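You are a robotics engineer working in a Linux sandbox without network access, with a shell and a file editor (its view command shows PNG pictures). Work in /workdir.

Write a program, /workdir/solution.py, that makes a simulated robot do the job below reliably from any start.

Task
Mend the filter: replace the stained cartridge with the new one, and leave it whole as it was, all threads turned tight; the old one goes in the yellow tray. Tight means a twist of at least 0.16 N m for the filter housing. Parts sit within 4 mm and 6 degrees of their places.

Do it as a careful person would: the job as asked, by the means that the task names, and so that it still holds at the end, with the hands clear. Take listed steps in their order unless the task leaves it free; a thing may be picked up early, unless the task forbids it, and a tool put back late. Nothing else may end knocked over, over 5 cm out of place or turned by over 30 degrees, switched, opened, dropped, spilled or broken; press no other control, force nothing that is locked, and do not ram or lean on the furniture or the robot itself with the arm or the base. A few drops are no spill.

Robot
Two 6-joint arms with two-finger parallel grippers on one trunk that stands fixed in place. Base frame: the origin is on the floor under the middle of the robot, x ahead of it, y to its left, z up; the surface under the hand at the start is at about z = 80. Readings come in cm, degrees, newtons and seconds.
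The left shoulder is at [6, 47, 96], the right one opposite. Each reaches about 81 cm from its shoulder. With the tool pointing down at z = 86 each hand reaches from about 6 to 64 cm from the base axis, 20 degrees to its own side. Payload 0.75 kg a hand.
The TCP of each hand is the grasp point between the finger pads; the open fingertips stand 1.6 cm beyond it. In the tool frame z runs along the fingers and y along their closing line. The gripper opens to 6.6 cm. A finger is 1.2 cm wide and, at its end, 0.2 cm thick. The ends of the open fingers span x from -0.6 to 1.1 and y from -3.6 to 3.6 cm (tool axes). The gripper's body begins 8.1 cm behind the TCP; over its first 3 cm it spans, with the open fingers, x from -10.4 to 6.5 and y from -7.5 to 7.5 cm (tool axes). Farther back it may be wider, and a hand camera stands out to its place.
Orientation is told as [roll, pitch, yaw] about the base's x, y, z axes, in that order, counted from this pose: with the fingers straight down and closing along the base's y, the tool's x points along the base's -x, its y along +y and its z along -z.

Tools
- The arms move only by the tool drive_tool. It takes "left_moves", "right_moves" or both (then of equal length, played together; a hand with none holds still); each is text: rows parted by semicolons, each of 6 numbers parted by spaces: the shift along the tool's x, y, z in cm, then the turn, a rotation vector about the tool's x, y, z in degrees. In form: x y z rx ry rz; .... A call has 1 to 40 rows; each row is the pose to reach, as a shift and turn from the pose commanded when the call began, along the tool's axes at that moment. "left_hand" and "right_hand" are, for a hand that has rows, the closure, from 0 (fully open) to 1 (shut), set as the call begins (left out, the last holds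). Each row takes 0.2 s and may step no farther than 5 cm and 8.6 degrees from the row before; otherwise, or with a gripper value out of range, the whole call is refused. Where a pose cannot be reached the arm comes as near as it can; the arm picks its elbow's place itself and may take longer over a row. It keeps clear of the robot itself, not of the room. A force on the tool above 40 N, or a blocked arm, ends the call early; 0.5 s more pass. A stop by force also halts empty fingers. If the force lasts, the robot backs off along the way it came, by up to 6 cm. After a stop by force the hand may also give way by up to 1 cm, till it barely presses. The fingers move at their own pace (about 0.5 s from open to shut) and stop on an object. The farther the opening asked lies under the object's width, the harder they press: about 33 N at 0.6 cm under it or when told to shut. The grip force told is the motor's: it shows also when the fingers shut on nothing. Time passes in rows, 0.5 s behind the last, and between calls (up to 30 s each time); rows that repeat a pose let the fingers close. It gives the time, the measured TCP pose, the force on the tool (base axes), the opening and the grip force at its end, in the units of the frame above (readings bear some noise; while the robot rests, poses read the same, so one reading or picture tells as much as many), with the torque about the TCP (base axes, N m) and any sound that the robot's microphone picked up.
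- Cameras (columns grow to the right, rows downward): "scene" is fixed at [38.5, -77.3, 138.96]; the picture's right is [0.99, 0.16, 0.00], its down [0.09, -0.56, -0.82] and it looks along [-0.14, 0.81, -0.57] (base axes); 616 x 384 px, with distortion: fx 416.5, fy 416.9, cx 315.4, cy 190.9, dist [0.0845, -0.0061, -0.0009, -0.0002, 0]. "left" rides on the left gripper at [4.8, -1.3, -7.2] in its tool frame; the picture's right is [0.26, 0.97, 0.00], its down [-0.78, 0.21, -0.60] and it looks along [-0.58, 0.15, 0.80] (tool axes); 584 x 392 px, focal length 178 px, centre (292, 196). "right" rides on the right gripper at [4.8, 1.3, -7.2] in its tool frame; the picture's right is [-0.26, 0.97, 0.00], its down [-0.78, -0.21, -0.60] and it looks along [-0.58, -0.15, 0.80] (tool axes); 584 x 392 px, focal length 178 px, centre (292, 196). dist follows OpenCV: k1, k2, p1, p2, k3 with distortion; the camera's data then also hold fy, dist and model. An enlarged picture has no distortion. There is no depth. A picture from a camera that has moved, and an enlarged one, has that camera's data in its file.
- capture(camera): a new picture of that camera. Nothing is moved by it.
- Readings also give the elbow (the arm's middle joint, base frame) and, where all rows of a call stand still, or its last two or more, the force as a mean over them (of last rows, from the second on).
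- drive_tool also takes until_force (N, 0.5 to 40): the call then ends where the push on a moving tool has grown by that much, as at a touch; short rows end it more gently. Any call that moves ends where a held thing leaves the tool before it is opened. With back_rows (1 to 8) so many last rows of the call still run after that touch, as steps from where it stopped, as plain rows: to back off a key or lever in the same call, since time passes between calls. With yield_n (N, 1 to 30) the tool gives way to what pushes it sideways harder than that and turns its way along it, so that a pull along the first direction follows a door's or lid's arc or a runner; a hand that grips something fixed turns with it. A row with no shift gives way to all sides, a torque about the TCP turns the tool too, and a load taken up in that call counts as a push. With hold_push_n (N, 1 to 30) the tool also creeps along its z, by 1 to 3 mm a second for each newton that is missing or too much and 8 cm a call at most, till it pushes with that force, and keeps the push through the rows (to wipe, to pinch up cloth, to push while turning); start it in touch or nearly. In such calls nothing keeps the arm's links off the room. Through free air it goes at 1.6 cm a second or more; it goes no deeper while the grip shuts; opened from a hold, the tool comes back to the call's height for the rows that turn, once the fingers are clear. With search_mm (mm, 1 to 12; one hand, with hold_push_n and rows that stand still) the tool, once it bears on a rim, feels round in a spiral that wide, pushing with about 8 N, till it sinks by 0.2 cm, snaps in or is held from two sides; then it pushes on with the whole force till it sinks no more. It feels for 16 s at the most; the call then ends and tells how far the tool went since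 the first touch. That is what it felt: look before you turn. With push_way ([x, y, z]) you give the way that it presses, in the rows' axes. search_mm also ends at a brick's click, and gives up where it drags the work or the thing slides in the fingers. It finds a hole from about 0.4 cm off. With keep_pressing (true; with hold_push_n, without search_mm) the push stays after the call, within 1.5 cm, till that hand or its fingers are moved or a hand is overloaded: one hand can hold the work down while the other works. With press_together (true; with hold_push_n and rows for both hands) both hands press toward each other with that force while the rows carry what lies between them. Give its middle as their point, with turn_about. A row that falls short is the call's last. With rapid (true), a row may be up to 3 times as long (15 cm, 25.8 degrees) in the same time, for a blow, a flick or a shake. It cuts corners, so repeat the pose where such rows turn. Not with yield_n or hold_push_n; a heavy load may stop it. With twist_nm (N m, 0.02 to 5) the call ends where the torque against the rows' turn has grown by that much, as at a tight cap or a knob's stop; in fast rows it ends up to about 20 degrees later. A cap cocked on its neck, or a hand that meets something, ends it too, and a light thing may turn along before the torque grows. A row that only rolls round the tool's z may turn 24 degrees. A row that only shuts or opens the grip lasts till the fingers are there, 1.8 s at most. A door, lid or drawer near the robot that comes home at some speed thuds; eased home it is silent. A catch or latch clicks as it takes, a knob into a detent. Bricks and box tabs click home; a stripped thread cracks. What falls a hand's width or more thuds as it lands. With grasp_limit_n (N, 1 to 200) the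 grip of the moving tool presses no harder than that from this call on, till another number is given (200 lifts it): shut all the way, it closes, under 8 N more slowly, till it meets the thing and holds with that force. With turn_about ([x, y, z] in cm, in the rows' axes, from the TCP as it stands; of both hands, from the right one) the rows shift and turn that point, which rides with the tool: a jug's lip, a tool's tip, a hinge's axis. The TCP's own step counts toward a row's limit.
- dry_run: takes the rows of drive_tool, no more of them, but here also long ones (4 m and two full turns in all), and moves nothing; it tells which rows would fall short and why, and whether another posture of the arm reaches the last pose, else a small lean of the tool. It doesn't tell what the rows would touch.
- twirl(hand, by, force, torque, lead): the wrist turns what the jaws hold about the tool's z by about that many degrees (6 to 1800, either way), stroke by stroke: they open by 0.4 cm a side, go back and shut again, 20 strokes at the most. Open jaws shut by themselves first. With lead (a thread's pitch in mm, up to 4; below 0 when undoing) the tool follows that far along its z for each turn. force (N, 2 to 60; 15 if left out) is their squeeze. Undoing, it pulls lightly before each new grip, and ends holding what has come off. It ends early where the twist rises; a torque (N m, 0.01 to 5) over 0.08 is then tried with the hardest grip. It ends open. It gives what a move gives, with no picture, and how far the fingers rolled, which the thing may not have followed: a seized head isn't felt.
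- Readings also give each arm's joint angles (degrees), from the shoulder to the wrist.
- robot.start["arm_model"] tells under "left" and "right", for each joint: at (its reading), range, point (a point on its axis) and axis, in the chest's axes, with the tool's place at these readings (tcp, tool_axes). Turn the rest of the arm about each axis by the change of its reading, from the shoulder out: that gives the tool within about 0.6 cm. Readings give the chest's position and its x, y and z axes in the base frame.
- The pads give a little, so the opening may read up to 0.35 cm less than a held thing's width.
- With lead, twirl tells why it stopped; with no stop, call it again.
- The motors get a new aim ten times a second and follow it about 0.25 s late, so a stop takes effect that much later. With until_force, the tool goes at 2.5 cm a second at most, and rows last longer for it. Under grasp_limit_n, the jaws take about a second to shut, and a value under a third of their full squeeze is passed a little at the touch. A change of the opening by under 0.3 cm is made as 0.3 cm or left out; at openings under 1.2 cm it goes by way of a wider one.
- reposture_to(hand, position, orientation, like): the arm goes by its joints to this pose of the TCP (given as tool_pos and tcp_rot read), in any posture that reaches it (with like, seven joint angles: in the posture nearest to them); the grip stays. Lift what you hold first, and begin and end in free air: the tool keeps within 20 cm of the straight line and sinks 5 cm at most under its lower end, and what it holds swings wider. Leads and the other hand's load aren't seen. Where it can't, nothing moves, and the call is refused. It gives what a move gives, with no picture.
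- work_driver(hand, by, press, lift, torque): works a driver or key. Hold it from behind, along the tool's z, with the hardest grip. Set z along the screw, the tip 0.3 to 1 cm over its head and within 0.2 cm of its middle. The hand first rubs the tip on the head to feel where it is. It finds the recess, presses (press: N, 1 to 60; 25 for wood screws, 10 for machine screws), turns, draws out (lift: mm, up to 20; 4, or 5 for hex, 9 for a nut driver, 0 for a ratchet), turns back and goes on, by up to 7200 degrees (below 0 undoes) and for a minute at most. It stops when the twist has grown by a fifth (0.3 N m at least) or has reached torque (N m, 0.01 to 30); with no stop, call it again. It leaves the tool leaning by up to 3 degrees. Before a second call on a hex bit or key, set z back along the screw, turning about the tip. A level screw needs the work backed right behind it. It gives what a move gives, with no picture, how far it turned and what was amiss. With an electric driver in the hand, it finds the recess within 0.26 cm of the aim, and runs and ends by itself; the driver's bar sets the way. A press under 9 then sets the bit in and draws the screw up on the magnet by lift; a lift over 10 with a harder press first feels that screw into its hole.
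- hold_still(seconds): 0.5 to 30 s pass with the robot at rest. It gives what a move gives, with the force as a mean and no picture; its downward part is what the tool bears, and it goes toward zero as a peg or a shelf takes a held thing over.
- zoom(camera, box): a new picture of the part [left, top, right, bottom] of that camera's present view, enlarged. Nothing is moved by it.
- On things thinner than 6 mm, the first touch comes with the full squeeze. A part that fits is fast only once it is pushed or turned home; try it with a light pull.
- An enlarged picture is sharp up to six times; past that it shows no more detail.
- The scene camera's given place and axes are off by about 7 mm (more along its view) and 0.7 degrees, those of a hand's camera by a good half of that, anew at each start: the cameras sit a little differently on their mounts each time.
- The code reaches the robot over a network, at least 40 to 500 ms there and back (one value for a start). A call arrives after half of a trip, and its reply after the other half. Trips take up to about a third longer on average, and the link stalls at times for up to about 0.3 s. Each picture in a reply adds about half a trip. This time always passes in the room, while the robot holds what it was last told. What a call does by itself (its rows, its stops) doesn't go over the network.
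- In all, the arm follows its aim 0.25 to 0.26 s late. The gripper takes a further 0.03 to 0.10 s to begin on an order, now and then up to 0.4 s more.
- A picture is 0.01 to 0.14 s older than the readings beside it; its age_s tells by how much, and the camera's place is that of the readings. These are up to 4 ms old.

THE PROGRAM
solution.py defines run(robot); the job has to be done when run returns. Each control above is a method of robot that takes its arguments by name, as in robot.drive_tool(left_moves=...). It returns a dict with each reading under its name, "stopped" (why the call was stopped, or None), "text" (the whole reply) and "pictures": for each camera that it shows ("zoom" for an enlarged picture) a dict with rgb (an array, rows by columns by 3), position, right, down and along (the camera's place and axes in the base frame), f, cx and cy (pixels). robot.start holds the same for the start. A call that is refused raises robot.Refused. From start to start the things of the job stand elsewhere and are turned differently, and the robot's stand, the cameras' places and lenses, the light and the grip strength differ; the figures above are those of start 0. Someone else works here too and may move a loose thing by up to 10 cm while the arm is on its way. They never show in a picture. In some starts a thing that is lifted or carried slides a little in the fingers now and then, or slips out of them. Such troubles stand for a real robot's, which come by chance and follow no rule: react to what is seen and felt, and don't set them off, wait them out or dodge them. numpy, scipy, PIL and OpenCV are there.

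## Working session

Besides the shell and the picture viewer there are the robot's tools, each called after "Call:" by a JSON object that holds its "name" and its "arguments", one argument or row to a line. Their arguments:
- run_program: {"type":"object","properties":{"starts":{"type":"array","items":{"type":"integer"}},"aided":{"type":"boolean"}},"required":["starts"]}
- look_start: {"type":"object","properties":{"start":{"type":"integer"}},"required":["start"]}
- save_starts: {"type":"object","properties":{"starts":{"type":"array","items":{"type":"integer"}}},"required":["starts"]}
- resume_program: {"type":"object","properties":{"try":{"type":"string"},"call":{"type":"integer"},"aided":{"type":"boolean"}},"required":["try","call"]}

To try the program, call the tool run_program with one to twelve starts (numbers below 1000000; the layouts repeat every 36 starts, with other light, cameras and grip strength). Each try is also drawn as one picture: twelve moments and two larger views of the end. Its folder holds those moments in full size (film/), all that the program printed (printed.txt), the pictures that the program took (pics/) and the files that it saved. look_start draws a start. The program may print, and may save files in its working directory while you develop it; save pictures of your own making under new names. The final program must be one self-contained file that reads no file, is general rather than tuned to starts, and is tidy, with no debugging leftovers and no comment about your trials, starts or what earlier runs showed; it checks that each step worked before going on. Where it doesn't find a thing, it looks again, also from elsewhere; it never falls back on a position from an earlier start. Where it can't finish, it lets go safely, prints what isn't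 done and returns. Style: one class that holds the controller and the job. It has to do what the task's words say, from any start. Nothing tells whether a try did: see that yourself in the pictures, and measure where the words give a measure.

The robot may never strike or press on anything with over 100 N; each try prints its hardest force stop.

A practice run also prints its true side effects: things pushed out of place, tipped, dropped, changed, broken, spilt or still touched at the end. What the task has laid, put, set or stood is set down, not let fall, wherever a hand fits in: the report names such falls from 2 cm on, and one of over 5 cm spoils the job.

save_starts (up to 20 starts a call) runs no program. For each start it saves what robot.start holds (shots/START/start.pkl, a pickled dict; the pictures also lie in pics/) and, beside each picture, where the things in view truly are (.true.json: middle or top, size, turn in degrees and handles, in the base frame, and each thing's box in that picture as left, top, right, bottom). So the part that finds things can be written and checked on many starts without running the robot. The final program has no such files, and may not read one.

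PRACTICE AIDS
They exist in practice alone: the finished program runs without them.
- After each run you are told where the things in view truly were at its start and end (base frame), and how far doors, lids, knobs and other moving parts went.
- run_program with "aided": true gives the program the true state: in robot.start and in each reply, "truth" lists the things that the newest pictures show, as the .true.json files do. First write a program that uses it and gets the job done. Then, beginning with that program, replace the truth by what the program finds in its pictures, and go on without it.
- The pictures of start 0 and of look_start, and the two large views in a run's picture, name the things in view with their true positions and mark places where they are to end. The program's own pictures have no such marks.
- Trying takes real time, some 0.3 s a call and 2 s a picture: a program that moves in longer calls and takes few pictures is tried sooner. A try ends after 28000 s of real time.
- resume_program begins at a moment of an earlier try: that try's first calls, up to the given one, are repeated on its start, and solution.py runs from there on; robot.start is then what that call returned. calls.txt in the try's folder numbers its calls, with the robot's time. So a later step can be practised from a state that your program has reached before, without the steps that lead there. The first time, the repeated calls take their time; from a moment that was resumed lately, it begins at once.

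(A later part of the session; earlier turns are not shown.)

Call:
{"name": "run_program", "arguments": {
  "starts": [8,1],
  "aided": true
}}

```text
start 8: the program ran to its end; ended at 2 s after 3 calls; force stops 0; side effects: none; picture: runs/003_start8/film.png
truly, at the start (base frame, cm): cartridge middle [37.0, 15.5, 84.6], turned 83.0 degrees; filter housing middle [41.5, 5.0, 90.0], turned -90.0 degrees; stained cartridge middle [41.5, 5.0, 88.8], turned -90.0 degrees; scrap top [40.0, -17.5, 80.4], turned -88.0 degrees; water filter base middle [41.5, 1.2, 87.0], turned -90.0 degrees; yellow tray middle [40.0, -17.5, 81.1], turned -88.0 degrees; dial middle [60.0, 14.0, 84.8], turned to 0.0 degrees (shut 0.0, open 355.0); kitchen timer middle [60.0, 14.0, 81.7], turned -100.0 degrees; ginger root middle [58.5, 22.0, 81.1], turned -10.0 degrees; small sauce bowl middle [59.5, 3.0, 82.5], turned -120.0 degrees; pepper mill's head middle [70.0, 10.0, 94.7], turned to 0.0 degrees (shut 0.0, open 360.0); small rice bowl middle [48.2, 44.0, 82.8], turned -100.0 degrees; pepper mill middle [70.0, 10.0, 86.1], turned -90.0 degrees; induction plate heat dial middle [61.4, 39.0, 83.7], turned to 210.0 degrees (shut 210.0, open 0.0); rice cooker heat dial middle [64.3, -8.8, 85.2], turned to 210.0 degrees (shut 210.0, open 0.0); mug middle [59.0, -26.0, 84.7], turned -120.0 degrees
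truly, at the end (base frame, cm): cartridge middle [37.0, 15.5, 84.6], turned 83.0 degrees; filter housing middle [41.5, 5.0, 90.0], turned -90.0 degrees; stained cartridge middle [41.5, 5.0, 88.8], turned -90.0 degrees; scrap top [40.0, -17.5, 80.4], turned -88.0 degrees; water filter base middle [41.5, 1.2, 87.0], turned -90.0 degrees; yellow tray middle [40.0, -17.5, 81.1], turned -88.0 degrees; dial middle [60.0, 14.0, 84.8], turned to 0.0 degrees (shut 0.0, open 355.0); kitchen timer middle [60.0, 14.0, 81.7], turned -100.0 degrees; ginger root middle [58.5, 22.0, 81.1], turned -10.0 degrees; small sauce bowl middle [59.5, 3.0, 82.5], turned -120.0 degrees; pepper mill's head middle [70.0, 10.0, 94.7], turned to 0.0 degrees (shut 0.0, open 360.0); small rice bowl middle [48.2, 44.0, 82.8], turned -100.0 degrees; pepper mill middle [70.0, 10.0, 86.1], turned -90.0 degrees; induction plate heat dial middle [61.4, 39.0, 83.7], turned to 210.0 degrees (shut 210.0, open 0.0); rice cooker heat dial middle [64.3, -8.8, 85.2], turned to 210.0 degrees (shut 210.0, open 0.0); mug middle [59.0, -26.0, 84.7], turned -120.0 degrees
truly, parts that move: dial turns from 0 (shut) to 355 (open) degrees: 0 at the start, 0 to 0 on the way, 0 at the end; pepper mill's head turns from 0 (shut) to 360 (open) degrees: 0 at the start, 0 to 0 on the way, 0 at the end; induction plate heat dial turns from 210 (shut) to 0 (open) degrees: 210 at the start, 210 to 210 on the way, 210 at the end; rice cooker heat dial turns from 210 (shut) to 0 (open) degrees: 210 at the start, 210 to 210 on the way, 210 at the end
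<class 'list'>
[{'name': 'cartridge', 'centre': [37.0, 15.5, 84.6], 'size': [4.4, 4.4, 9.2], 'yaw': 83.0, 'tilt': 0, 'foot_top_z': [80.0, 89.2]}, {'name': 'filter housing', 'centre': [41.5, 5.0, 90.0], 'size': [6.2, 6.0, 14.0], 'yaw': -90.0, 'tilt': 0, 'foot_top_z': [83.0, 97.0]}, {'name': 'stained cartridge', 'centre': [41.5, 5.0, 88.8], 'size': [4.4, 4.4, 9.2], 'yaw': -90.0, 'tilt': 0, 'foot_top_z': [84.2, 93.4]}, {'name': 'scrap', 'top': [40.0, -17.5, 80.4], 'size': [12.1, 9.6], 'yaw': -88.0}, {'name': 'water filter base', 'centre': [41.5, 1.2, 87.0], 'size': [18.7, 10.4, 14.1], 'yaw': -90.0, 'tilt': 0, 'foot_top_z': [80.0, 94.1]}, {'name': 'yellow tray', 'centre': [40.0, -17.5, 81.1], 'size': [13.5, 11.0, 2.2], 'yaw': -88.0, 'tilt': 0, 'foot_top_z': [80.0, 82.2]}, {'name': 'dial', 'centre': [60.0, 14.0, 84.8], 'moves': 'turns', 'axis': [0.0, 0.0, -1.0], 'pivot': [60.0, 14.0, 83.9], 'now': 0.0, 'shut_open': [0.0, 355.0]}, {'name': 'kitchen timer', 'centre': [60.0, 14.0, 81.7], 'size': [6.2, 6.2, 3.4], 'yaw': -100.0, 'tilt': 0, 'foot_top_z': [80.0, 83.4]}, {'name': 'ginger root', 'centre': [58.5, 22.0, 81.1], 'size': [7.0, 5.0, 2.1], 'yaw': -10.0, 'tilt': 0, 'foot_top_z': [80.0, 82.1]}, {'name': 'small sauce bowl', 'centre': [59.5, 3.0, 82.5], 'size': [10.0, 10.0, 5.1], 'yaw': -120.0, 'tilt': 0, 'foot_top_z': [80.0, 85.1]}, {'name': "pepper mill's head", 'centre': [70.0, 10.0, 94.7], 'moves': 'turns', 'axis': [0.0, 0.0, 1.0], 'pivot': [70.0, 10.0, 92.3], 'now': 0.0, 'shut_open': [0.0, 360
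{'position': array([ 77.34, -32.3 , 152.25]), 'right': array([0.5218, 0.8531, 0.    ]), 'down': array([ 0.6234, -0.3812, -0.6827]), 'along': array([-0.5824,  0.3562, -0.7307]), 'f': 1181.1, 'cx': 116.0, 'cy': 106.3, 'age_s': 0.088, 'rgb': (385, 616, 3)} 2.74 times; it has an f, cx and cy of its own
{'position': array([ 77.34, -32.3 , 152.25]), 'right': array([0.5218, 0.8531, 0.    ]), 'down': array([ 0.6234, -0.3812, -0.6827]), 'along': array([-0.5824,  0.3562, -0.7307]), 'f': 2481.9, 'cx': -231.3, 'cy': 120.0, 'age_s': 0.062, 'rgb': (385, 616, 3)} 5.76 times; it has an f, cx and cy of its own
{'position': array([ 77.34, -32.3 , 152.25]), 'right': array([0.5218, 0.8531, 0.    ]), 'down': array([ 0.6234, -0.3812, -0.6827]), 'along': array([-0.5824,  0.3562, -0.7307]), 'f': 1735.9, 'cx': 96.8, 'cy': -8.4, 'age_s': 0.055, 'rgb': (385, 616, 3)} 4.03 times; it has an f, cx and cy of its own

start 1: the program ran to its end; ended at 0 s after 3 calls; force stops 0; side effects: none; picture: runs/003_start1/film.png
truly, at the start (base frame, cm): cartridge middle [34.3, 11.6, 84.6], turned -59.0 degrees; filter housing middle [36.5, -5.0, 90.0], turned -90.0 degrees; stained cartridge middle [36.5, -5.0, 88.8], turned -90.0 degrees; scrap top [35.0, -27.5, 80.4], turned -88.0 degrees; yellow tray middle [35.0, -27.5, 81.1], turned -88.0 degrees; mug middle [54.0, -36.0, 84.7], turned -120.0 degrees; water filter base middle [36.5, -8.8, 87.0], turned -90.0 degrees; rice cooker heat dial middle [59.3, -18.8, 85.2], turned to 210.0 degrees (shut 210.0, open 0.0); dial middle [55.0, 4.0, 84.8], turned to 0.0 degrees (shut 0.0, open 355.0); rice cooker lid middle [72.3, -20.2, 101.5], turned -96.0 degrees; ginger root middle [53.5, 12.0, 81.1], turned -10.0 degrees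; kitchen timer middle [55.0, 4.0, 81.7], turned -100.0 degrees; small rice bowl middle [43.2, 34.0, 82.8], turned -100.0 degrees; small sauce bowl middle [54.5, -7.0, 82.5], turned -120.0 degrees; striped tea towel middle [36.1, -54.7, 80.1], its own corners [[24.8, -41.2, 80.1], [24.4, -67.0, 80.1], [46.6, -67.7, 80.3], [47.1, -42.0, 80.1]], 100% lying open; kettle lid middle [70.4, -51.6, 101.5], turned to -0.0 degrees (shut 0.0, open 82.0)
truly, at the end (base frame, cm): cartridge middle [34.3, 11.6, 84.6], turned -59.0 degrees; filter housing middle [36.5, -5.0, 90.0], turned -90.0 degrees; stained cartridge middle [36.5, -5.0, 88.8], turned -90.0 degrees; scrap top [35.0, -27.5, 80.4], turned -88.0 degrees; yellow tray middle [35.0, -27.5, 81.1], turned -88.0 degrees; mug middle [54.0, -36.0, 84.7], turned -120.0 degrees; water filter base middle [36.5, -8.8, 87.0], turned -90.0 degrees; rice cooker heat dial middle [59.3, -18.8, 85.2], turned to 210.0 degrees (shut 210.0, open 0.0); dial middle [55.0, 4.0, 84.8], turned to 0.0 degrees (shut 0.0, open 355.0); rice cooker lid middle [72.3, -20.2, 101.5], turned -96.0 degrees; ginger root middle [53.5, 12.0, 81.1], turned -10.0 degrees; kitchen timer middle [55.0, 4.0, 81.7], turned -100.0 degrees; small rice bowl middle [43.2, 34.0, 82.8], turned -100.0 degrees; small sauce bowl middle [54.5, -7.0, 82.5], turned -120.0 degrees; striped tea towel middle [36.1, -54.7, 80.1], its own corners [[24.8, -41.2, 80.1], [24.4, -67.0, 80.1], [46.6, -67.7, 80.3], [47.1, -42.0, 80.1]], 100% lying open; kettle lid middle [70.4, -51.6, 101.5], turned to -0.0 degrees (shut 0.0, open 82.0)
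truly, parts that move: rice cooker heat dial turns from 210 (shut) to 0 (open) degrees: 210 at the start, 210 to 210 on the way, 210 at the end; dial turns from 0 (shut) to 355 (open) degrees: 0 at the start, 0 to 0 on the way, 0 at the end; kettle lid turns from 0 (shut) to 82 (open) degrees: -0 at the start, -0 to -0 on the way, -0 at the end
<class 'list'>
[{'name': 'cartridge', 'centre': [34.3, 11.6, 84.6], 'size': [4.4, 4.4, 9.2], 'yaw': -59.0, 'tilt': 0, 'foot_top_z': [80.0, 89.2]}, {'name': 'filter housing', 'centre': [36.5, -5.0, 90.0], 'size': [6.2, 6.0, 14.0], 'yaw': -90.0, 'tilt': 0, 'foot_top_z': [83.0, 97.0]}, {'name': 'stained cartridge', 'centre': [36.5, -5.0, 88.8], 'size': [4.4, 4.4, 9.2], 'yaw': -90.0, 'tilt': 0, 'foot_top_z': [84.2, 93.4]}, {'name': 'scrap', 'top': [35.0, -27.5, 80.4], 'size': [12.1, 9.6], 'yaw': -88.0}, {'name': 'yellow tray', 'centre': [35.0, -27.5, 81.1], 'size': [13.5, 11.0, 2.2], 'yaw': -88.0, 'tilt': 0, 'foot_top_z': [80.0, 82.2]}, {'name': 'mug', 'centre': [54.0, -36.0, 84.7], 'size': [11.6, 7.8, 9.5], 'yaw': -120.0, 'tilt': 0, 'foot_top_z': [80.0, 89.5], 'handles': [[51.3, -40.7, 85.5]]}, {'name': 'water filter base', 'centre': [36.5, -8.8, 87.0], 'size': [18.7, 10.4, 14.1], 'yaw': -90.0, 'tilt': 0, 'foot_top_z': [80.0, 94.1]}, {'name': 'rice cooker heat dial', 'centre': [59.3, -18.8, 85.2], 'handles': [[59.5, -18.8, 85.2]], 'moves': 'turns', 'axis': [-0.99, 0.1, 0.0], 'pivot': [60.4, -18.9, 85.2], 'now': 210.0, 'shut_open': [210.0, 0.0]}, {'name': 'dial', 'centre': [55.0, 4.0, 84.8], 'moves': 'turns', 'axis': [0.0, 0.0, -1.0], 'pivot': [55.0, 4.0, 83.9], 'now': 0.0, 'shut_open': [0.0, 355.0]}, {'name': 'rice cooker lid', 'centre': [72.3, -20.2, 101.5], 'size': [24.0, 23.6, 6.3], 'yaw': -96.0, 'tilt': 0, 'foot_top_z': [98.3, 104.6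], 'handles': [[72.3, -20.2, 103.8]]}, {'name': 'ginger ro
{'position': array([  9.02, -29.37, 174.92]), 'right': array([ 0.8363, -0.5482,  0.    ]), 'down': array([-0.5185, -0.791 , -0.3249]), 'along': array([ 0.1781,  0.2717, -0.9457]), 'f': 1358.4, 'cx': 168.4, 'cy': 280.8, 'age_s': 0.045, 'rgb': (385, 616, 3)} 2.67 times; it has an f, cx and cy of its own
{'position': array([  9.02, -29.37, 174.92]), 'right': array([ 0.8363, -0.5482,  0.    ]), 'down': array([-0.5185, -0.791 , -0.3249]), 'along': array([ 0.1781,  0.2717, -0.9457]), 'f': 2825.3, 'cx': 346.0, 'cy': 644.2, 'age_s': 0.038, 'rgb': (385, 616, 3)} 5.55 times; it has an f, cx and cy of its own
{'position': array([  9.02, -29.37, 174.92]), 'right': array([ 0.8363, -0.5482,  0.    ]), 'down': array([-0.5185, -0.791 , -0.3249]), 'along': array([ 0.1781,  0.2717, -0.9457]), 'f': 2004.2, 'cx': 58.5, 'cy': 235.1, 'age_s': 0.054, 'rgb': (385, 616, 3)} 3.94 times; it has an f, cx and cy of its own
```

```bash
cd /workdir; ls -R runs/003_start8; python3 -c "
import cv2,glob,numpy as np
a=[cv2.imread(f) for f in sorted(glob.glob('runs/003_start8/pics/*zoom*.png'))]
b=[cv2.imread(f) for f in sorted(glob.glob('runs/003_start1/pics/*zoom*.png'))]
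cv2.imwrite('pics/z.png',np.vstack([np.hstack(a),np.hstack(b)]))
"
```

```text
runs/003_start8:
calls.txt
film
film.png
pics
printed.txt
solution.py

runs/003_start8/film:
00_0s.png
01_0s.png
02_0s.png
03_0s.png
04_0s.png
05_0s.png
06_2s.png
07_2s.png
08_2s.png
09_2s.png
10_2s.png
11_2s.png

runs/003_start8/pics:
000_left.json
000_left.png
000_right.json
000_right.png
000_scene.json
000_scene.png
001_zoom.json
001_zoom.png
002_zoom.json
002_zoom.png
003_zoom.json
003_zoom.png
```

View /workdir/pics/z.png

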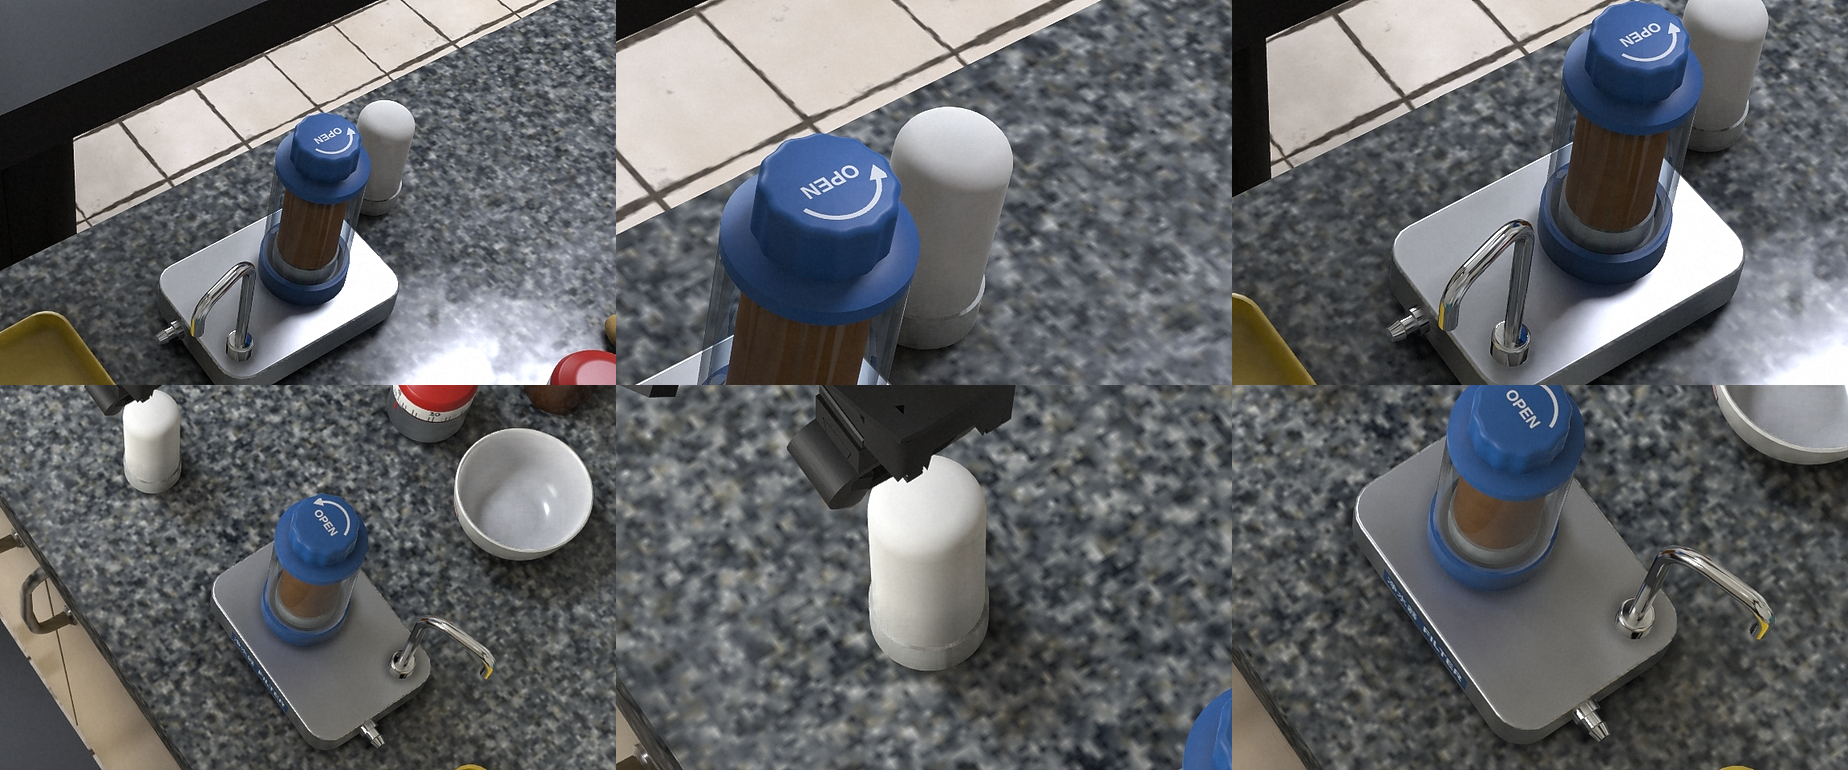

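```bash
cd /workdir; cat > chk.py <<'E'
import json,pickle,numpy as np
from scipy.spatial.transform import Rotation as Ro
from scipy.optimize import least_squares
np.set_printoptions(precision=2,suppress=True)
# crude true camera pose from boxes of upright things (box of 8 corners?)
for s in range(0,10):
    d=pickle.load(open(f'shots/{s}/start.pkl','rb'))
    for c in ('left','right'):
        p=d['pictures'][c]
        T=json.load(open(f'shots/{s}/pics/000_{c}.true.json'))['things']
        R=np.array([p['right'],p['down'],p['along']]).T
        X=[];U=[]
        for t in T:
            if 'box' in t and 'size' in t and 'centre' in t and max(t['size'])<14 and min(t['box'][:2])>2 and t['box'][2]<580 and t['box'][3]<388:
                X.append(t['centre']);b=t['box'];U.append([(b[0]+b[2])/2,(b[1]+b[3])/2])
        if len(X)<3: continue
        X=np.array(X);U=np.array(U)
        def f(w):
            q=(X-p['position'])@(Ro.from_rotvec(w).as_matrix()@R)
            return (q[:,:2]/q[:,2:]*p['f']+[p['cx'],p['cy']]-U).ravel()
        r=least_squares(f,np.zeros(3),loss='soft_l1')
        print(s,c,len(X),np.degrees(r.x),np.abs(r.fun).mean().round(1),np.abs(f(np.zeros(3))).mean().round(1), d[c+'_joint angles'])
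E
python3 chk.py
```

```text
0 left 6 [ 0.83 -0.71 -0.04] 4.1 4.9 [60.5, 16.9, 0.0, 69.4, 0.1, 95.1, 60.3]
0 right 4 [ 1.76 -0.8   0.85] 1.3 5.7 [39.8, 4.2, 0.0, 86.6, 0.0, 90.4, 39.6]
1 left 6 [ 1.69 -1.55  4.19] 6.0 11.0 [60.6, 17.5, 0.0, 68.3, 0.0, 95.4, 60.3]
1 right 4 [ 3.96 -0.    1.21] 3.7 14.7 [25.6, 5.7, 0.0, 79.7, -0.1, 95.7, 25.4]
2 left 3 [ 0.9  -1.36  0.06] 4.8 6.2 [19.3, 2.5, 0.0, 88.7, 0.0, 90.0, 19.0]
2 right 5 [0.21 1.12 4.93] 4.2 9.0 [61.2, 20.6, 0.0, 63.8, 0.0, 96.8, 60.9]
3 left 6 [-2.34 -1.46  5.1 ] 3.6 8.6 [27.3, 0.2, 0.0, 80.6, -0.1, 100.4, 27.2]
3 right 4 [ 3.4  -0.18  0.46] 2.5 7.9 [61.2, 20.9, 0.0, 63.4, 0.1, 97.0, 60.9]
4 left 8 [-3.02 -1.6   0.66] 4.1 8.0 [60.6, 19.0, 0.0, 60.1, 0.0, 102.2, 60.4]
4 right 6 [ 1.91 -3.53  1.85] 3.8 10.7 [48.9, -2.0, 0.0, 77.1, 0.1, 106.2, 48.7]
5 left 7 [ 1.94 -1.33  2.81] 4.8 8.1 [52.4, 20.0, 0.0, 64.7, 0.0, 96.6, 52.2]
5 right 6 [-1.94 -1.43  1.46] 3.1 4.7 [60.3, 16.4, 0.0, 60.2, 0.1, 104.6, 60.0]
6 left 7 [ 4.53  3.08 -3.33] 5.0 10.8 [60.5, 16.7, 0.0, 69.7, 0.1, 94.9, 60.3]
6 right 5 [-1.74  0.57 -0.5 ] 4.7 6.7 [50.0, 6.2, 0.0, 77.9, 0.0, 97.0, 49.8]
7 left 8 [-4.6   0.46 -0.76] 5.3 13.2 [50.9, 12.2, 0.0, 76.1, 0.0, 93.1, 50.8]
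7 right 5 [ 3.6  -1.26 -2.17] 4.8 9.2 [50.2, 6.7, 0.0, 83.5, 0.0, 91.1, 49.9]
8 left 7 [-4.54 -0.2   5.44] 3.6 5.5 [51.0, 12.5, 0.0, 75.6, 0.1, 93.2, 50.8]
8 right 5 [-0.11  1.    1.57] 1.2 3.9 [60.5, 17.6, 0.0, 57.1, 0.1, 106.5, 60.1]
9 left 6 [-1.38  0.08 -0.66] 3.3 5.7 [39.7, 4.5, 0.0, 80.9, 0.1, 95.7, 39.6]
9 right 3 [-2.23  3.98 -1.92] 1.8 14.5 [61.1, 21.8, 0.0, 55.8, 0.0, 103.8, 60.8]
```

```bash
cd /workdir; cat > dev.py <<'E'
import numpy as np, cv2, pickle
from scipy.spatial.transform import Rotation as Ro
np.set_printoptions(precision=2,suppress=True,linewidth=200)
R0=np.diag([-1.,1,-1])
def rot(rpy): return Ro.from_euler('xyz',rpy,degrees=True).as_matrix()@R0
def rpy(R): return Ro.from_matrix(R@R0).as_euler('xyz',degrees=True)
def rv(v): return Ro.from_rotvec(np.radians(v)).as_matrix()
def lg(R): return np.degrees(Ro.from_matrix(R).as_rotvec())
def tool(az,tilt): return rv([0,0,az])@rv([0,-tilt,0])@R0
class Dev:
    def __init__(s,robot):
        s.r=robot; s.o=robot.start; s.truth={}; s.take(robot.start); s.n=0; s.shots=[]
    def take(s,o):
        if 'left_tool_pos' in o: s.o=o
        for t in o.get('truth',[]) or []: s.truth[t['name']]=t
        return o
    def pose(s,h): return np.array(s.o[h+'_tool_pos']),rot(s.o[h+'_tcp_rot'])
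    def show(s,h,tag=''):
        o=s.o
        print(tag,h[0],'t',o['clock'],o[h+'_tool_pos'],o[h+'_tcp_rot'],'F',o[h+'_force'],'T',o[h+'_ft_torque'],'w',o[h+'_gripper_width'],o[h+'_grasp_force'],o['stopped'] or '', o.get('sound',''))
    def rows(s,h,p,R,step=3.,turn=7.):
        p0,Ra=s.pose(h); d=Ra.T@(np.array(p)-p0); w=lg(Ra.T@R)
        n=max(1,int(np.ceil(max(np.linalg.norm(d)/step,np.linalg.norm(w)/turn))))
        return '; '.join(' '.join('%.3f'%x for x in np.r_[d,w]*(i+1)/n) for i in range(n))
    def move(s,h,p,R=None,step=3.,turn=7.,it=1,**k):
        if R is None: R=s.pose(h)[1]
        for i in range(it):
            o=s.take(s.r.drive_tool(**{h+'_moves':s.rows(h,p,R,step,turn)},**k))
        return o
    def rel(s,h,d,n=1,w=(0,0,0),**k):
        Ra=s.pose(h)[1]; d=Ra.T@np.array(d,float); w=Ra.T@np.array(w,float)
        return s.take(s.r.drive_tool(**{h+'_moves':'; '.join(' '.join('%.3f'%x for x in np.r_[d,w]*(i+1)/n) for i in range(n))},**k))
    def grip(s,h,c,n=3,**k):
        return s.take(s.r.drive_tool(**{h+'_moves':'; '.join(['0 0 0 0 0 0']*n),h+'_hand':c},**k))
    def cap(s,c):
        o=s.take(s.r.capture(camera=c)); return o['pictures'][c]
    def zoom(s,c,box):
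        o=s.take(s.r.zoom(camera=c,box=[int(round(b)) for b in box])); return o['pictures']['zoom']
    def zoom_at(s,c,p,P,hw):
        d=np.array(P)-p['position']; z=d@p['along']
        u,v=p['cx']+p['f']*(d@p['right'])/z, p['cy']+p['f']*(d@p['down'])/z; r=hw*p['f']/z
        H,W=p['rgb'].shape[:2]
        return s.zoom(c,[max(0,u-r),max(0,v-r),min(W,u+r),min(H,v+r)])
    def tr(s,*names):
        for n in names:
            t=s.truth[n]; print('   truth',n,t['centre'],'yaw',t['yaw'],'tilt',t['tilt'],t['foot_top_z'])
E
cat > solution.py <<'E'
import sys; sys.path.insert(0,'/workdir')
from dev import *
def run(robot):
    d=Dev(robot); h='right'
    H=np.array(d.truth['filter housing']['centre'])
    o=d.move('left',[28,25,110],tool(0,0)); print(o['text']); print(o.keys(), o['pictures'].keys())
    d.move(h,[H[0],H[1],104],tool(0,0)); d.show(h)
    d.move(h,[H[0],H[1],104],tool(0,0)); d.show(h)
    d.move(h,[H[0],H[1],100],tool(0,0)); d.show(h)
    p=d.cap(h); d.zoom_at(h,p,[H[0],H[1],96],6)
    d.zoom_at('scene',robot.start['pictures']['scene'],[H[0],H[1],96],9)
    d.move(h,[H[0],H[1],96.6],tool(0,0),step=1); d.show(h)
    d.cap(h)
    d.grip(h,1,4); d.show(h); d.cap(h); d.tr('filter housing','water filter base')
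    for i in range(4):
        o=d.take(robot.twirl(hand=h,by=-180,force=30,lead=-3)); print(o['text'].split('chest axes')[-1][-400:]); d.show(h); d.cap('scene'); d.tr('filter housing','water filter base','stained cartridge')
E
```

```text
(no output)
```

Call:
{"name": "run_program", "arguments": {
  "starts": [18],
  "aided": true
}}

```text
start 18: the program ran to its end; ended at 120 s after 19 calls; force stops 0; side effects: none; picture: runs/004_start18/film.png
truly, at the start (base frame, cm): cartridge middle [32.5, -0.1, 84.6], turned 98.0 degrees; filter housing middle [36.5, -10.0, 90.0], turned -90.0 degrees; stained cartridge middle [36.5, -10.0, 88.8], turned -90.0 degrees; scrap top [35.0, -32.5, 80.4], turned -88.0 degrees; water filter base middle [36.5, -13.8, 87.0], turned -90.0 degrees; yellow tray middle [35.0, -32.5, 81.1], turned -88.0 degrees; mug middle [54.0, -41.0, 84.7], turned -120.0 degrees; dial middle [55.0, -1.0, 84.8], turned to 0.0 degrees (shut 0.0, open 355.0); kitchen timer middle [55.0, -1.0, 81.7], turned -100.0 degrees; rice cooker heat dial middle [59.3, -23.8, 85.2], turned to 210.0 degrees (shut 210.0, open 0.0); ginger root middle [53.5, 7.0, 81.1], turned -10.0 degrees; small sauce bowl middle [54.5, -12.0, 82.5], turned -120.0 degrees; striped tea towel middle [36.1, -59.7, 80.1], its own corners [[24.8, -46.2, 80.1], [24.4, -72.0, 80.1], [46.6, -72.7, 80.3], [47.1, -46.9, 80.1]], 100% lying open; pepper mill's head middle [65.0, -5.0, 94.7], turned to 0.0 degrees (shut 0.0, open 360.0); small rice bowl middle [43.2, 29.0, 82.8], turned -100.0 degrees; rice cooker lid middle [72.3, -25.1, 101.5], turned -96.0 degrees
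truly, at the end (base frame, cm): cartridge middle [32.5, -0.1, 84.6], turned 98.0 degrees; filter housing middle [36.5, -10.0, 90.6], turned -94.0 degrees; stained cartridge middle [36.5, -10.0, 88.8], turned -90.0 degrees; scrap top [35.0, -32.5, 80.4], turned -88.0 degrees; water filter base middle [36.5, -13.8, 87.0], turned -90.0 degrees; small sauce bowl middle [54.5, -12.0, 82.5], turned -120.0 degrees; dial middle [55.0, -1.0, 84.8], turned to 0.0 degrees (shut 0.0, open 355.0); kitchen timer middle [55.0, -1.0, 81.7], turned -100.0 degrees; yellow tray middle [35.0, -32.5, 81.1], turned -88.0 degrees; pepper mill's head middle [65.0, -5.0, 94.7], turned to 0.0 degrees (shut 0.0, open 360.0); ginger root middle [53.5, 7.0, 81.1], turned -10.0 degrees; rice cooker heat dial middle [59.3, -23.8, 85.2], turned to 210.0 degrees (shut 210.0, open 0.0); pepper mill middle [65.0, -5.0, 86.1], turned -90.0 degrees; small rice bowl middle [43.2, 29.0, 82.8], turned -100.0 degrees; mug middle [54.0, -41.0, 84.7], turned -120.0 degrees; induction plate heat dial middle [56.4, 24.0, 83.7], turned to 210.0 degrees (shut 210.0, open 0.0)
truly, parts that move: dial turns from 0 (shut) to 355 (open) degrees: 0 at the start, 0 to 0 on the way, 0 at the end; rice cooker heat dial turns from 210 (shut) to 0 (open) degrees: 210 at the start, 210 to 210 on the way, 210 at the end; pepper mill's head turns from 0 (shut) to 360 (open) degrees: 0 at the start, 0 to 0 on the way, 0 at the end; induction plate heat dial turns from 210 (shut) to 0 (open) degrees: 210 at the start, 210 to 210 on the way, 210 at the end; kettle lid turns from 0 (shut) to 82 (open) degrees: -0 at the start, -0 to -0 on the way, -0 at the end; kettle switch turns from 0 (shut) to 14 (open) degrees: 0 at the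 start, 0 to 0 on the way, 0 at the end
 'right_joint angles', 'right_elbow', "left joints allow a turn about the tool's z of", 'chest position', 'chest axes', 'truth', 'pictures']) dict_keys([])
 r t 5.0 [36.49, -10.2, 103.75] [-0.7, 0.2, 0.0] F [-2.7, -3.3, -1.7] T [0.06, 0.02, 0.0] w 6.6 0.1  
 r t 5.8 [36.64, -10.08, 103.91] [-0.4, -0.2, 0.0] F [-1.9, -4.0, -1.5] T [-0.06, 0.02, 0.04] w 6.6 0.1  
 r t 6.9 [36.77, -9.74, 99.94] [0.1, -0.3, 0.0] F [2.8, 2.3, 0.7] T [-0.05, 0.02, 0.05] w 6.6 0.0  
 r t 8.9 [36.44, -9.97, 96.36] [0.0, 0.1, 0.0] F [2.8, 4.2, 0.3] T [-0.06, -0.02, 0.01] w 6.6 0.1  
 r t 10.6 [36.36, -9.81, 96.66] [0.5, -0.2, 0.1] F [1.4, -0.2, -0.1] T [0.56, -0.18, 0.05] w 4.1 31.3  
   truth filter housing [36.5, -10.0, 90.0] yaw -90.0 tilt 0 [83.0, 97.0]
   truth water filter base [36.5, -13.8, 87.0] yaw -90.0 tilt 0 [80.0, 94.1]
: [[1.0, 0.0, 0.0], [0.0, 1.0, 0.0], [0.0, 0.0, 1.0]]
fingers rolled: -180.0
strokes: 3
 r t 33.5 [36.37, -9.78, 96.91] [-0.2, -0.4, 178.8] F [-0.6, -1.0, -0.2] T [0.07, 0.03, 0.0] w 6.6 0.0  
   truth filter housing [36.5, -10.0, 90.2] yaw 90.0 tilt 0 [83.2, 97.2]
   truth water filter base [36.5, -13.8, 87.0] yaw -90.0 tilt 0 [80.0, 94.1]
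   truth stained cartridge [36.5, -10.0, 88.8] yaw -90.0 tilt 0 [84.2, 93.4]
: [[1.0, 0.0, 0.0], [0.0, 1.0, 0.0], [0.0, 0.0, 1.0]]
fingers rolled: -180.0
strokes: 3
 r t 62.0 [36.34, -9.78, 97.06] [0.1, -0.2, 177.9] F [-1.1, -0.8, -0.5] T [0.07, -0.04, 0.03] w 6.2 0.1  
   truth filter housing [36.5, -10.0, 90.3] yaw -91.0 tilt 0 [83.3, 97.3]
   truth water filter base [36.5, -13.8, 87.0] yaw -90.0 tilt 0 [80.0, 94.1]
   truth stained cartridge [36.5, -10.0, 88.8] yaw -90.0 tilt 0 [84.2, 93.4]
: [[1.0, 0.0, 0.0], [0.0, 1.0, 0.0], [0.0, 0.0, 1.0]]
fingers rolled: -180.0
strokes: 3
 r t 91.0 [36.24, -9.8, 97.25] [0.4, -0.4, 177.3] F [-0.6, -1.3, -0.6] T [0.01, 0.0, -0.01] w 6.2 0.2  
   truth filter housing [36.5, -10.0, 90.5] yaw 88.0 tilt 0 [83.5, 97.5]
   truth water filter base [36.5, -13.8, 87.0] yaw -90.0 tilt 0 [80.0, 94.1]
   truth stained cartridge [36.5, -10.0, 88.8] yaw -90.0 tilt 0 [84.2, 93.4]
: [[1.0, 0.0, 0.0], [0.0, 1.0, 0.0], [0.0, 0.0, 1.0]]
fingers rolled: -180.0
strokes: 3
 r t 119.5 [36.36, -9.75, 97.55] [0.7, 0.0, 176.1] F [-0.3, -0.3, -0.1] T [0.05, 0.0, 0.01] w 6.2 0.0  
   truth filter housing [36.5, -10.0, 90.6] yaw -94.0 tilt 0 [83.6, 97.6]
   truth water filter base [36.5, -13.8, 87.0] yaw -90.0 tilt 0 [80.0, 94.1]
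   truth stained cartridge [36.5, -10.0, 88.8] yaw -90.0 tilt 0 [84.2, 93.4]
```

```bash
cd /workdir; head -22 runs/004_start18/printed.txt | cut -c1-400; ls runs/004_start18/pics; cat runs/004_start18/calls.txt | cut -c1-150; cat > sheet.py <<'E'
import cv2,glob,sys,numpy as np,os
# usage: sheet.py out cols scale files...
out,cols,sc=sys.argv[1],int(sys.argv[2]),float(sys.argv[3]); ims=[]
for f in sys.argv[4:]:
    a=cv2.imread(f); c=np.zeros((392,616,3),np.uint8)
    if a.shape[0]>392 or a.shape[1]>616:
        k=min(392/a.shape[0],616/a.shape[1]); a=cv2.resize(a,None,fx=k,fy=k,interpolation=cv2.INTER_AREA)
    c[:a.shape[0],:a.shape[1]]=a[:392,:616]
    c=cv2.resize(c,None,fx=sc,fy=sc,interpolation=cv2.INTER_AREA)
    cv2.putText(c,os.path.basename(f)[:-4],(3,14),0,0.5,(0,255,255),1); ims.append(c)
while len(ims)%cols: ims.append(ims[0]*0)
cv2.imwrite(out,np.vstack([np.hstack(ims[i:i+cols]) for i in range(0,len(ims),cols)]))
E
python3 sheet.py pics/s.png 3 1 $(ls runs/004_start18/pics/*.png | sed -n '4,9p')
```

```text
clock: 2.4
left_tool_pos: [27.96, 24.86, 110.02]
left_tcp_rot: [-0.5, 0.0, 0.0]
left_force: [2.1, -2.5, 1.1]
left_ft_torque: [0.0, -0.07, 0.07]
left_gripper_width: 6.6
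left_grasp_force: 0.1
left_joint angles: [45.0, -8.8, 0.0, 92.3, 0.4, 96.3, 45.0]
left_elbow: [6.91, 46.09, 126.59]
right_tool_pos: [35.7, -35.25, 107.69]
right_tcp_rot: [-0.2, 1.0, 0.2]
right_force: [-0.3, 0.3, 0.2]
right_ft_torque: [0.01, -0.02, -0.04]
right_gripper_width: 6.6
right_grasp_force: 0.0
right_joint angles: [21.5, -6.9, 0.0, 94.7, 0.2, 93.3, 21.3]
right_elbow: [8.2, -46.18, 126.5]
left joints allow a turn about the tool's z of: [220.0, -130.0]
chest position: [0.01, 0.01, 96.0]
chest axes: [[1.0, 0.0, 0.0], [0.0, 1.0, 0.0], [0.0, 0.0, 1.0]]
dict_keys(['stopped', 'text', 'clock', 'left_tool_pos', 'left_tcp_rot', 'left_force', 'left_ft_torque', 'left_gripper_width', 'left_grasp_force', 'left_joint angles', 'left_elbow', 'right_tool_pos', 'right_tcp_rot', 'right_force', 'right_ft_torque', 'right_gripper_width', 'right_grasp_force', 'right_joint angles', 'right_elbow', "left joints allow a turn about the tool's z of", 'chest position', '
 r t 5.0 [36.49, -10.2, 103.75] [-0.7, 0.2, 0.0] F [-2.7, -3.3, -1.7] T [0.06, 0.02, 0.0] w 6.6 0.1  
000_left.json
000_left.png
000_right.json
000_right.png
000_scene.json
000_scene.png
006_right.json
006_right.png
007_zoom.json
007_zoom.png
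008_zoom.json
008_zoom.png
010_right.json
010_right.png
013_right.json
013_right.png
016_scene.json
016_scene.png
019_scene.json
019_scene.png
022_scene.json
022_scene.png
025_scene.json
025_scene.png
1 2.4 s drive_tool
2 5.0 s drive_tool
3 5.8 s drive_tool
4 6.9 s drive_tool
5 7.0 s capture
6 7.1 s zoom
7 7.3 s zoom
8 8.9 s drive_tool
9 9.0 s capture
10 10.6 s drive_tool
11 10.8 s capture
12 33.5 s twirl
13 33.6 s capture
14 62.0 s twirl
15 62.1 s capture
16 91.0 s twirl
17 91.2 s capture
18 119.5 s twirl
19 119.6 s capture
```

View /workdir/pics/s.png

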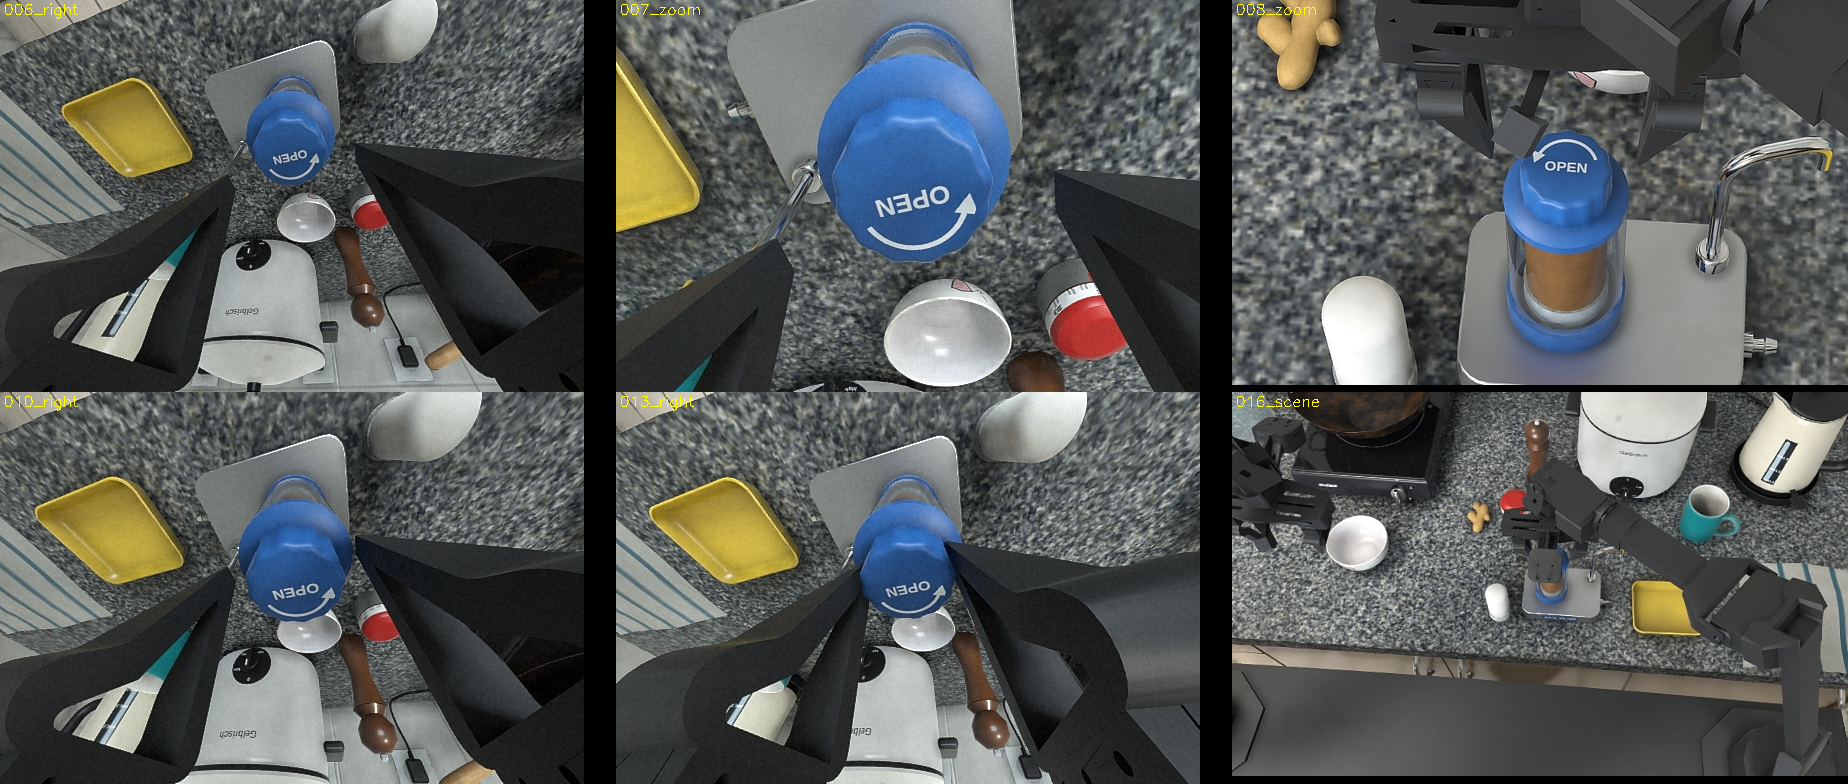

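```bash
cd /workdir; cat > solution.py <<'E'
import sys; sys.path.insert(0,'/workdir')
from dev import *
def run(robot):
    d=Dev(robot); h='right'
    d.grip(h,0); d.show(h)
    H=np.array([36.5,-10,90])
    d.move(h,d.pose(h)[0],tool(0,0),turn=20); d.show(h)
    for i in range(8):
        o=d.take(robot.twirl(hand=h,by=-90,force=30,lead=-3)); print(o['text'].split('chest axes')[-1][50:]); d.show(h); d.cap('scene'); d.tr('filter housing')
        if o[h+'_grasp_force']>3: break
    d.rel(h,[0,0,12],12); d.show(h); d.cap(h); p=d.cap('scene'); d.tr('filter housing','stained cartridge')
    d.zoom_at('scene',p,[H[0],H[1],90],9)
E
```

```text
(no output)
```

Call:
{"name": "resume_program", "arguments": {
  "try": "004_start18",
  "call": 19,
  "aided": true
}}

```text
start 18: the program ran to its end; ended at 245 s after 22 calls; force stops 0; side effects: none; picture: runs/005_start18/film.png
truly, at the start (base frame, cm): cartridge middle [32.5, -0.1, 84.6], turned 98.0 degrees; filter housing middle [36.5, -10.0, 90.0], turned -90.0 degrees; stained cartridge middle [36.5, -10.0, 88.8], turned -90.0 degrees; scrap top [35.0, -32.5, 80.4], turned -88.0 degrees; water filter base middle [36.5, -13.8, 87.0], turned -90.0 degrees; yellow tray middle [35.0, -32.5, 81.1], turned -88.0 degrees; mug middle [54.0, -41.0, 84.7], turned -120.0 degrees; dial middle [55.0, -1.0, 84.8], turned to 0.0 degrees (shut 0.0, open 355.0); kitchen timer middle [55.0, -1.0, 81.7], turned -100.0 degrees; rice cooker heat dial middle [59.3, -23.8, 85.2], turned to 210.0 degrees (shut 210.0, open 0.0); ginger root middle [53.5, 7.0, 81.1], turned -10.0 degrees; small sauce bowl middle [54.5, -12.0, 82.5], turned -120.0 degrees; striped tea towel middle [36.1, -59.7, 80.1],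 its own corners [[24.8, -46.2, 80.1], [24.4, -72.0, 80.1], [46.6, -72.7, 80.3], [47.1, -46.9, 80.1]], 100% lying open; pepper mill's head middle [65.0, -5.0, 94.7], turned to 0.0 degrees (shut 0.0, open 360.0); small rice bowl middle [43.2, 29.0, 82.8], turned -100.0 degrees; rice cooker lid middle [72.3, -25.1, 101.5], turned -96.0 degrees
truly, at the end (base frame, cm): cartridge middle [32.5, -0.1, 84.6], turned 98.0 degrees; filter housing middle [36.5, -10.0, 90.6], turned -102.0 degrees; stained cartridge middle [36.5, -10.0, 88.8], turned -90.0 degrees; scrap top [35.0, -32.5, 80.4], turned -88.0 degrees; water filter base middle [36.5, -13.8, 87.0], turned -90.0 degrees; small rice bowl middle [43.2, 29.0, 82.8], turned -100.0 degrees; dial middle [55.0, -1.0, 84.8], turned to 0.0 degrees (shut 0.0, open 355.0); pepper mill's head middle [65.0, -5.0, 94.7], turned to 0.0 degrees (shut 0.0, open 360.0); small sauce bowl middle [54.5, -12.0, 82.5], turned -120.0 degrees; kitchen timer middle [55.0, -1.0, 81.7], turned -100.0 degrees; yellow tray middle [35.0, -32.5, 81.1], turned -88.0 degrees; ginger root middle [53.5, 7.0, 81.1], turned -10.0 degrees; pepper mill middle [65.0, -5.0, 86.1], turned -90.0 degrees; induction plate heat dial middle [56.4, 24.0, 83.7], turned to 210.0 degrees (shut 210.0, open 0.0); rice cooker lid middle [72.3, -25.1, 101.5], turned -96.0 degrees; mug middle [54.0, -41.0, 84.7], turned -120.0 degrees
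truly, parts that move: dial turns from 0 (shut) to 355 (open) degrees: 0 at the start, 0 to 0 on the way, 0 at the end; rice cooker heat dial turns from 210 (shut) to 0 (open) degrees: 210 at the start, 210 to 210 on the way, 210 at the end; pepper mill's head turns from 0 (shut) to 360 (open) degrees: 0 at the start, 0 to 0 on the way, 0 at the end; induction plate heat dial turns from 210 (shut) to 0 (open) degrees: 210 at the start, 210 to 210 on the way, 210 at the end; kettle lid turns from 0 (shut) to 82 (open) degrees: -0 at the start, -0 to -0 on the way, -0 at the end; kettle switch turns from 0 (shut) to 14 (open) degrees: 0 at the start, 0 to 0 on the way, 0 at the end
 r t 120.8 [36.37, -9.76, 97.57] [0.7, 0.0, 176.1] F [0.9, -1.2, -1.2] T [0.01, -0.05, 0.01] w 6.6 0.1  
 r t 123.3 [36.33, -9.61, 97.26] [-0.2, 0.1, 0.6] F [1.6, 0.7, 0.1] T [0.03, -0.01, 0.03] w 6.6 0.1  
0]]
fingers rolled: -90.0
strokes: 2
 r t 130.8 [36.45, -9.87, 97.57] [0.5, 0.1, 89.3] F [-0.9, -1.7, -1.0] T [-0.01, -0.03, -0.02] w 6.2 0.0  
   truth filter housing [36.5, -10.0, 90.6] yaw -4.0 tilt 0 [83.6, 97.6]
0]]
fingers rolled: -90.0
strokes: 2
 r t 137.9 [36.53, -9.75, 97.76] [-0.1, -0.2, 179.4] F [-1.9, -1.4, -1.0] T [0.03, -0.04, -0.05] w 6.2 0.1  
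   truth filter housing [36.5, -10.0, 90.6] yaw 85.0 tilt 0 [83.6, 97.6]
0]]
fingers rolled: -90.0
strokes: 2
 r t 158.9 [36.52, -9.61, 97.84] [-0.2, -0.1, 148.6] F [0.5, -0.1, 0.2] T [0.05, -0.02, -0.04] w 6.17 0.0  
   truth filter housing [36.5, -10.0, 90.6] yaw 174.0 tilt 0 [83.6, 97.6]
0]]
fingers rolled: -90.0
strokes: 2
 r t 173.0 [36.32, -9.63, 97.63] [-0.2, -0.3, 178.5] F [1.2, 1.3, -0.3] T [0.02, -0.04, 0.02] w 6.17 0.1  
   truth filter housing [36.4, -10.0, 90.6] yaw -96.0 tilt 0 [83.6, 97.6]
0]]
fingers rolled: -90.0
strokes: 2
 r t 193.6 [36.43, -9.66, 97.84] [0.2, -0.7, 147.8] F [0.2, 0.3, -0.2] T [-0.04, 0.05, -0.05] w 6.17 0.1  
   truth filter housing [36.5, -10.0, 90.6] yaw -8.0 tilt 0 [83.6, 97.6]
0]]
fingers rolled: -90.0
strokes: 2
 r t 207.1 [36.59, -9.65, 97.99] [0.1, -0.7, 177.4] F [-2.2, -2.5, -1.0] T [0.03, -0.03, -0.02] w 6.15 0.1  
   truth filter housing [36.5, -10.0, 90.6] yaw 81.0 tilt 0 [83.6, 97.6]
0]]
fingers rolled: -90.0
strokes: 2
 r t 227.7 [36.57, -9.62, 98.05] [0.8, -0.7, 146.9] F [-1.8, -2.9, -0.4] T [0.04, 0.0, 0.02] w 6.15 0.1  
   truth filter housing [36.5, -10.0, 90.6] yaw 169.0 tilt 0 [83.6, 97.6]
0]]
fingers rolled: -90.0
strokes: 2
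 r t 241.2 [36.64, -9.59, 98.13] [0.4, -0.8, 176.2] F [-1.3, -1.8, -0.7] T [0.06, -0.03, -0.02] w 6.12 0.1  
   truth filter housing [36.5, -10.0, 90.6] yaw -102.0 tilt 0 [83.6, 97.6]
 r t 244.4 [36.53, -9.71, 110.28] [0.4, -0.7, 176.5] F [-4.4, -5.1, -3.7] T [0.03, -0.02, -0.01] w 6.12 0.0  
   truth filter housing [36.5, -10.0, 90.6] yaw -102.0 tilt 0 [83.6, 97.6]
   truth stained cartridge [36.5, -10.0, 88.8] yaw -90.0 tilt 0 [84.2, 93.4]
```

```bash
cd /workdir; cat > solution.py <<'E'
import sys; sys.path.insert(0,'/workdir')
from dev import *
def run(robot):
    d=Dev(robot); h='right'
    d.grip(h,0); d.show(h)
    H=np.array([36.5,-10,90])
    d.move(h,d.pose(h)[0],tool(0,0),turn=20); d.show(h)
    d.move('left',[30,8,96],tool(-60,60)); d.show('left')
    p=d.cap('left'); d.zoom_at('left',p,[36.5,-10,90],10)
    d.grip(h,1,4)
    d.rel(h,[0,0,0],6,w=[0,0,60]); d.show(h)
    d.rel(h,[0,0,0],6,w=[0,0,-60]) if 0 else None
    d.rel(h,[0,0,2],4); d.show(h); d.zoom_at('left',p,[36.5,-10,86],6); d.tr('filter housing','stained cartridge')
    d.rel(h,[0,0,10],10); d.show(h); d.cap(h); d.zoom_at('left',p,[36.5,-10,90],10); d.zoom_at('left',p,[36.5,-10,85],5); d.tr('filter housing','stained cartridge')
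    p=d.cap('scene'); d.zoom_at('scene',p,[H[0],H[1],86],6)
    d.move(h,[30,-22,108]); d.show(h); d.cap(h); d.zoom_at('scene',p,[H[0],H[1],86],6);d.tr('filter housing','stained cartridge')
E
```

```text
(no output)
```

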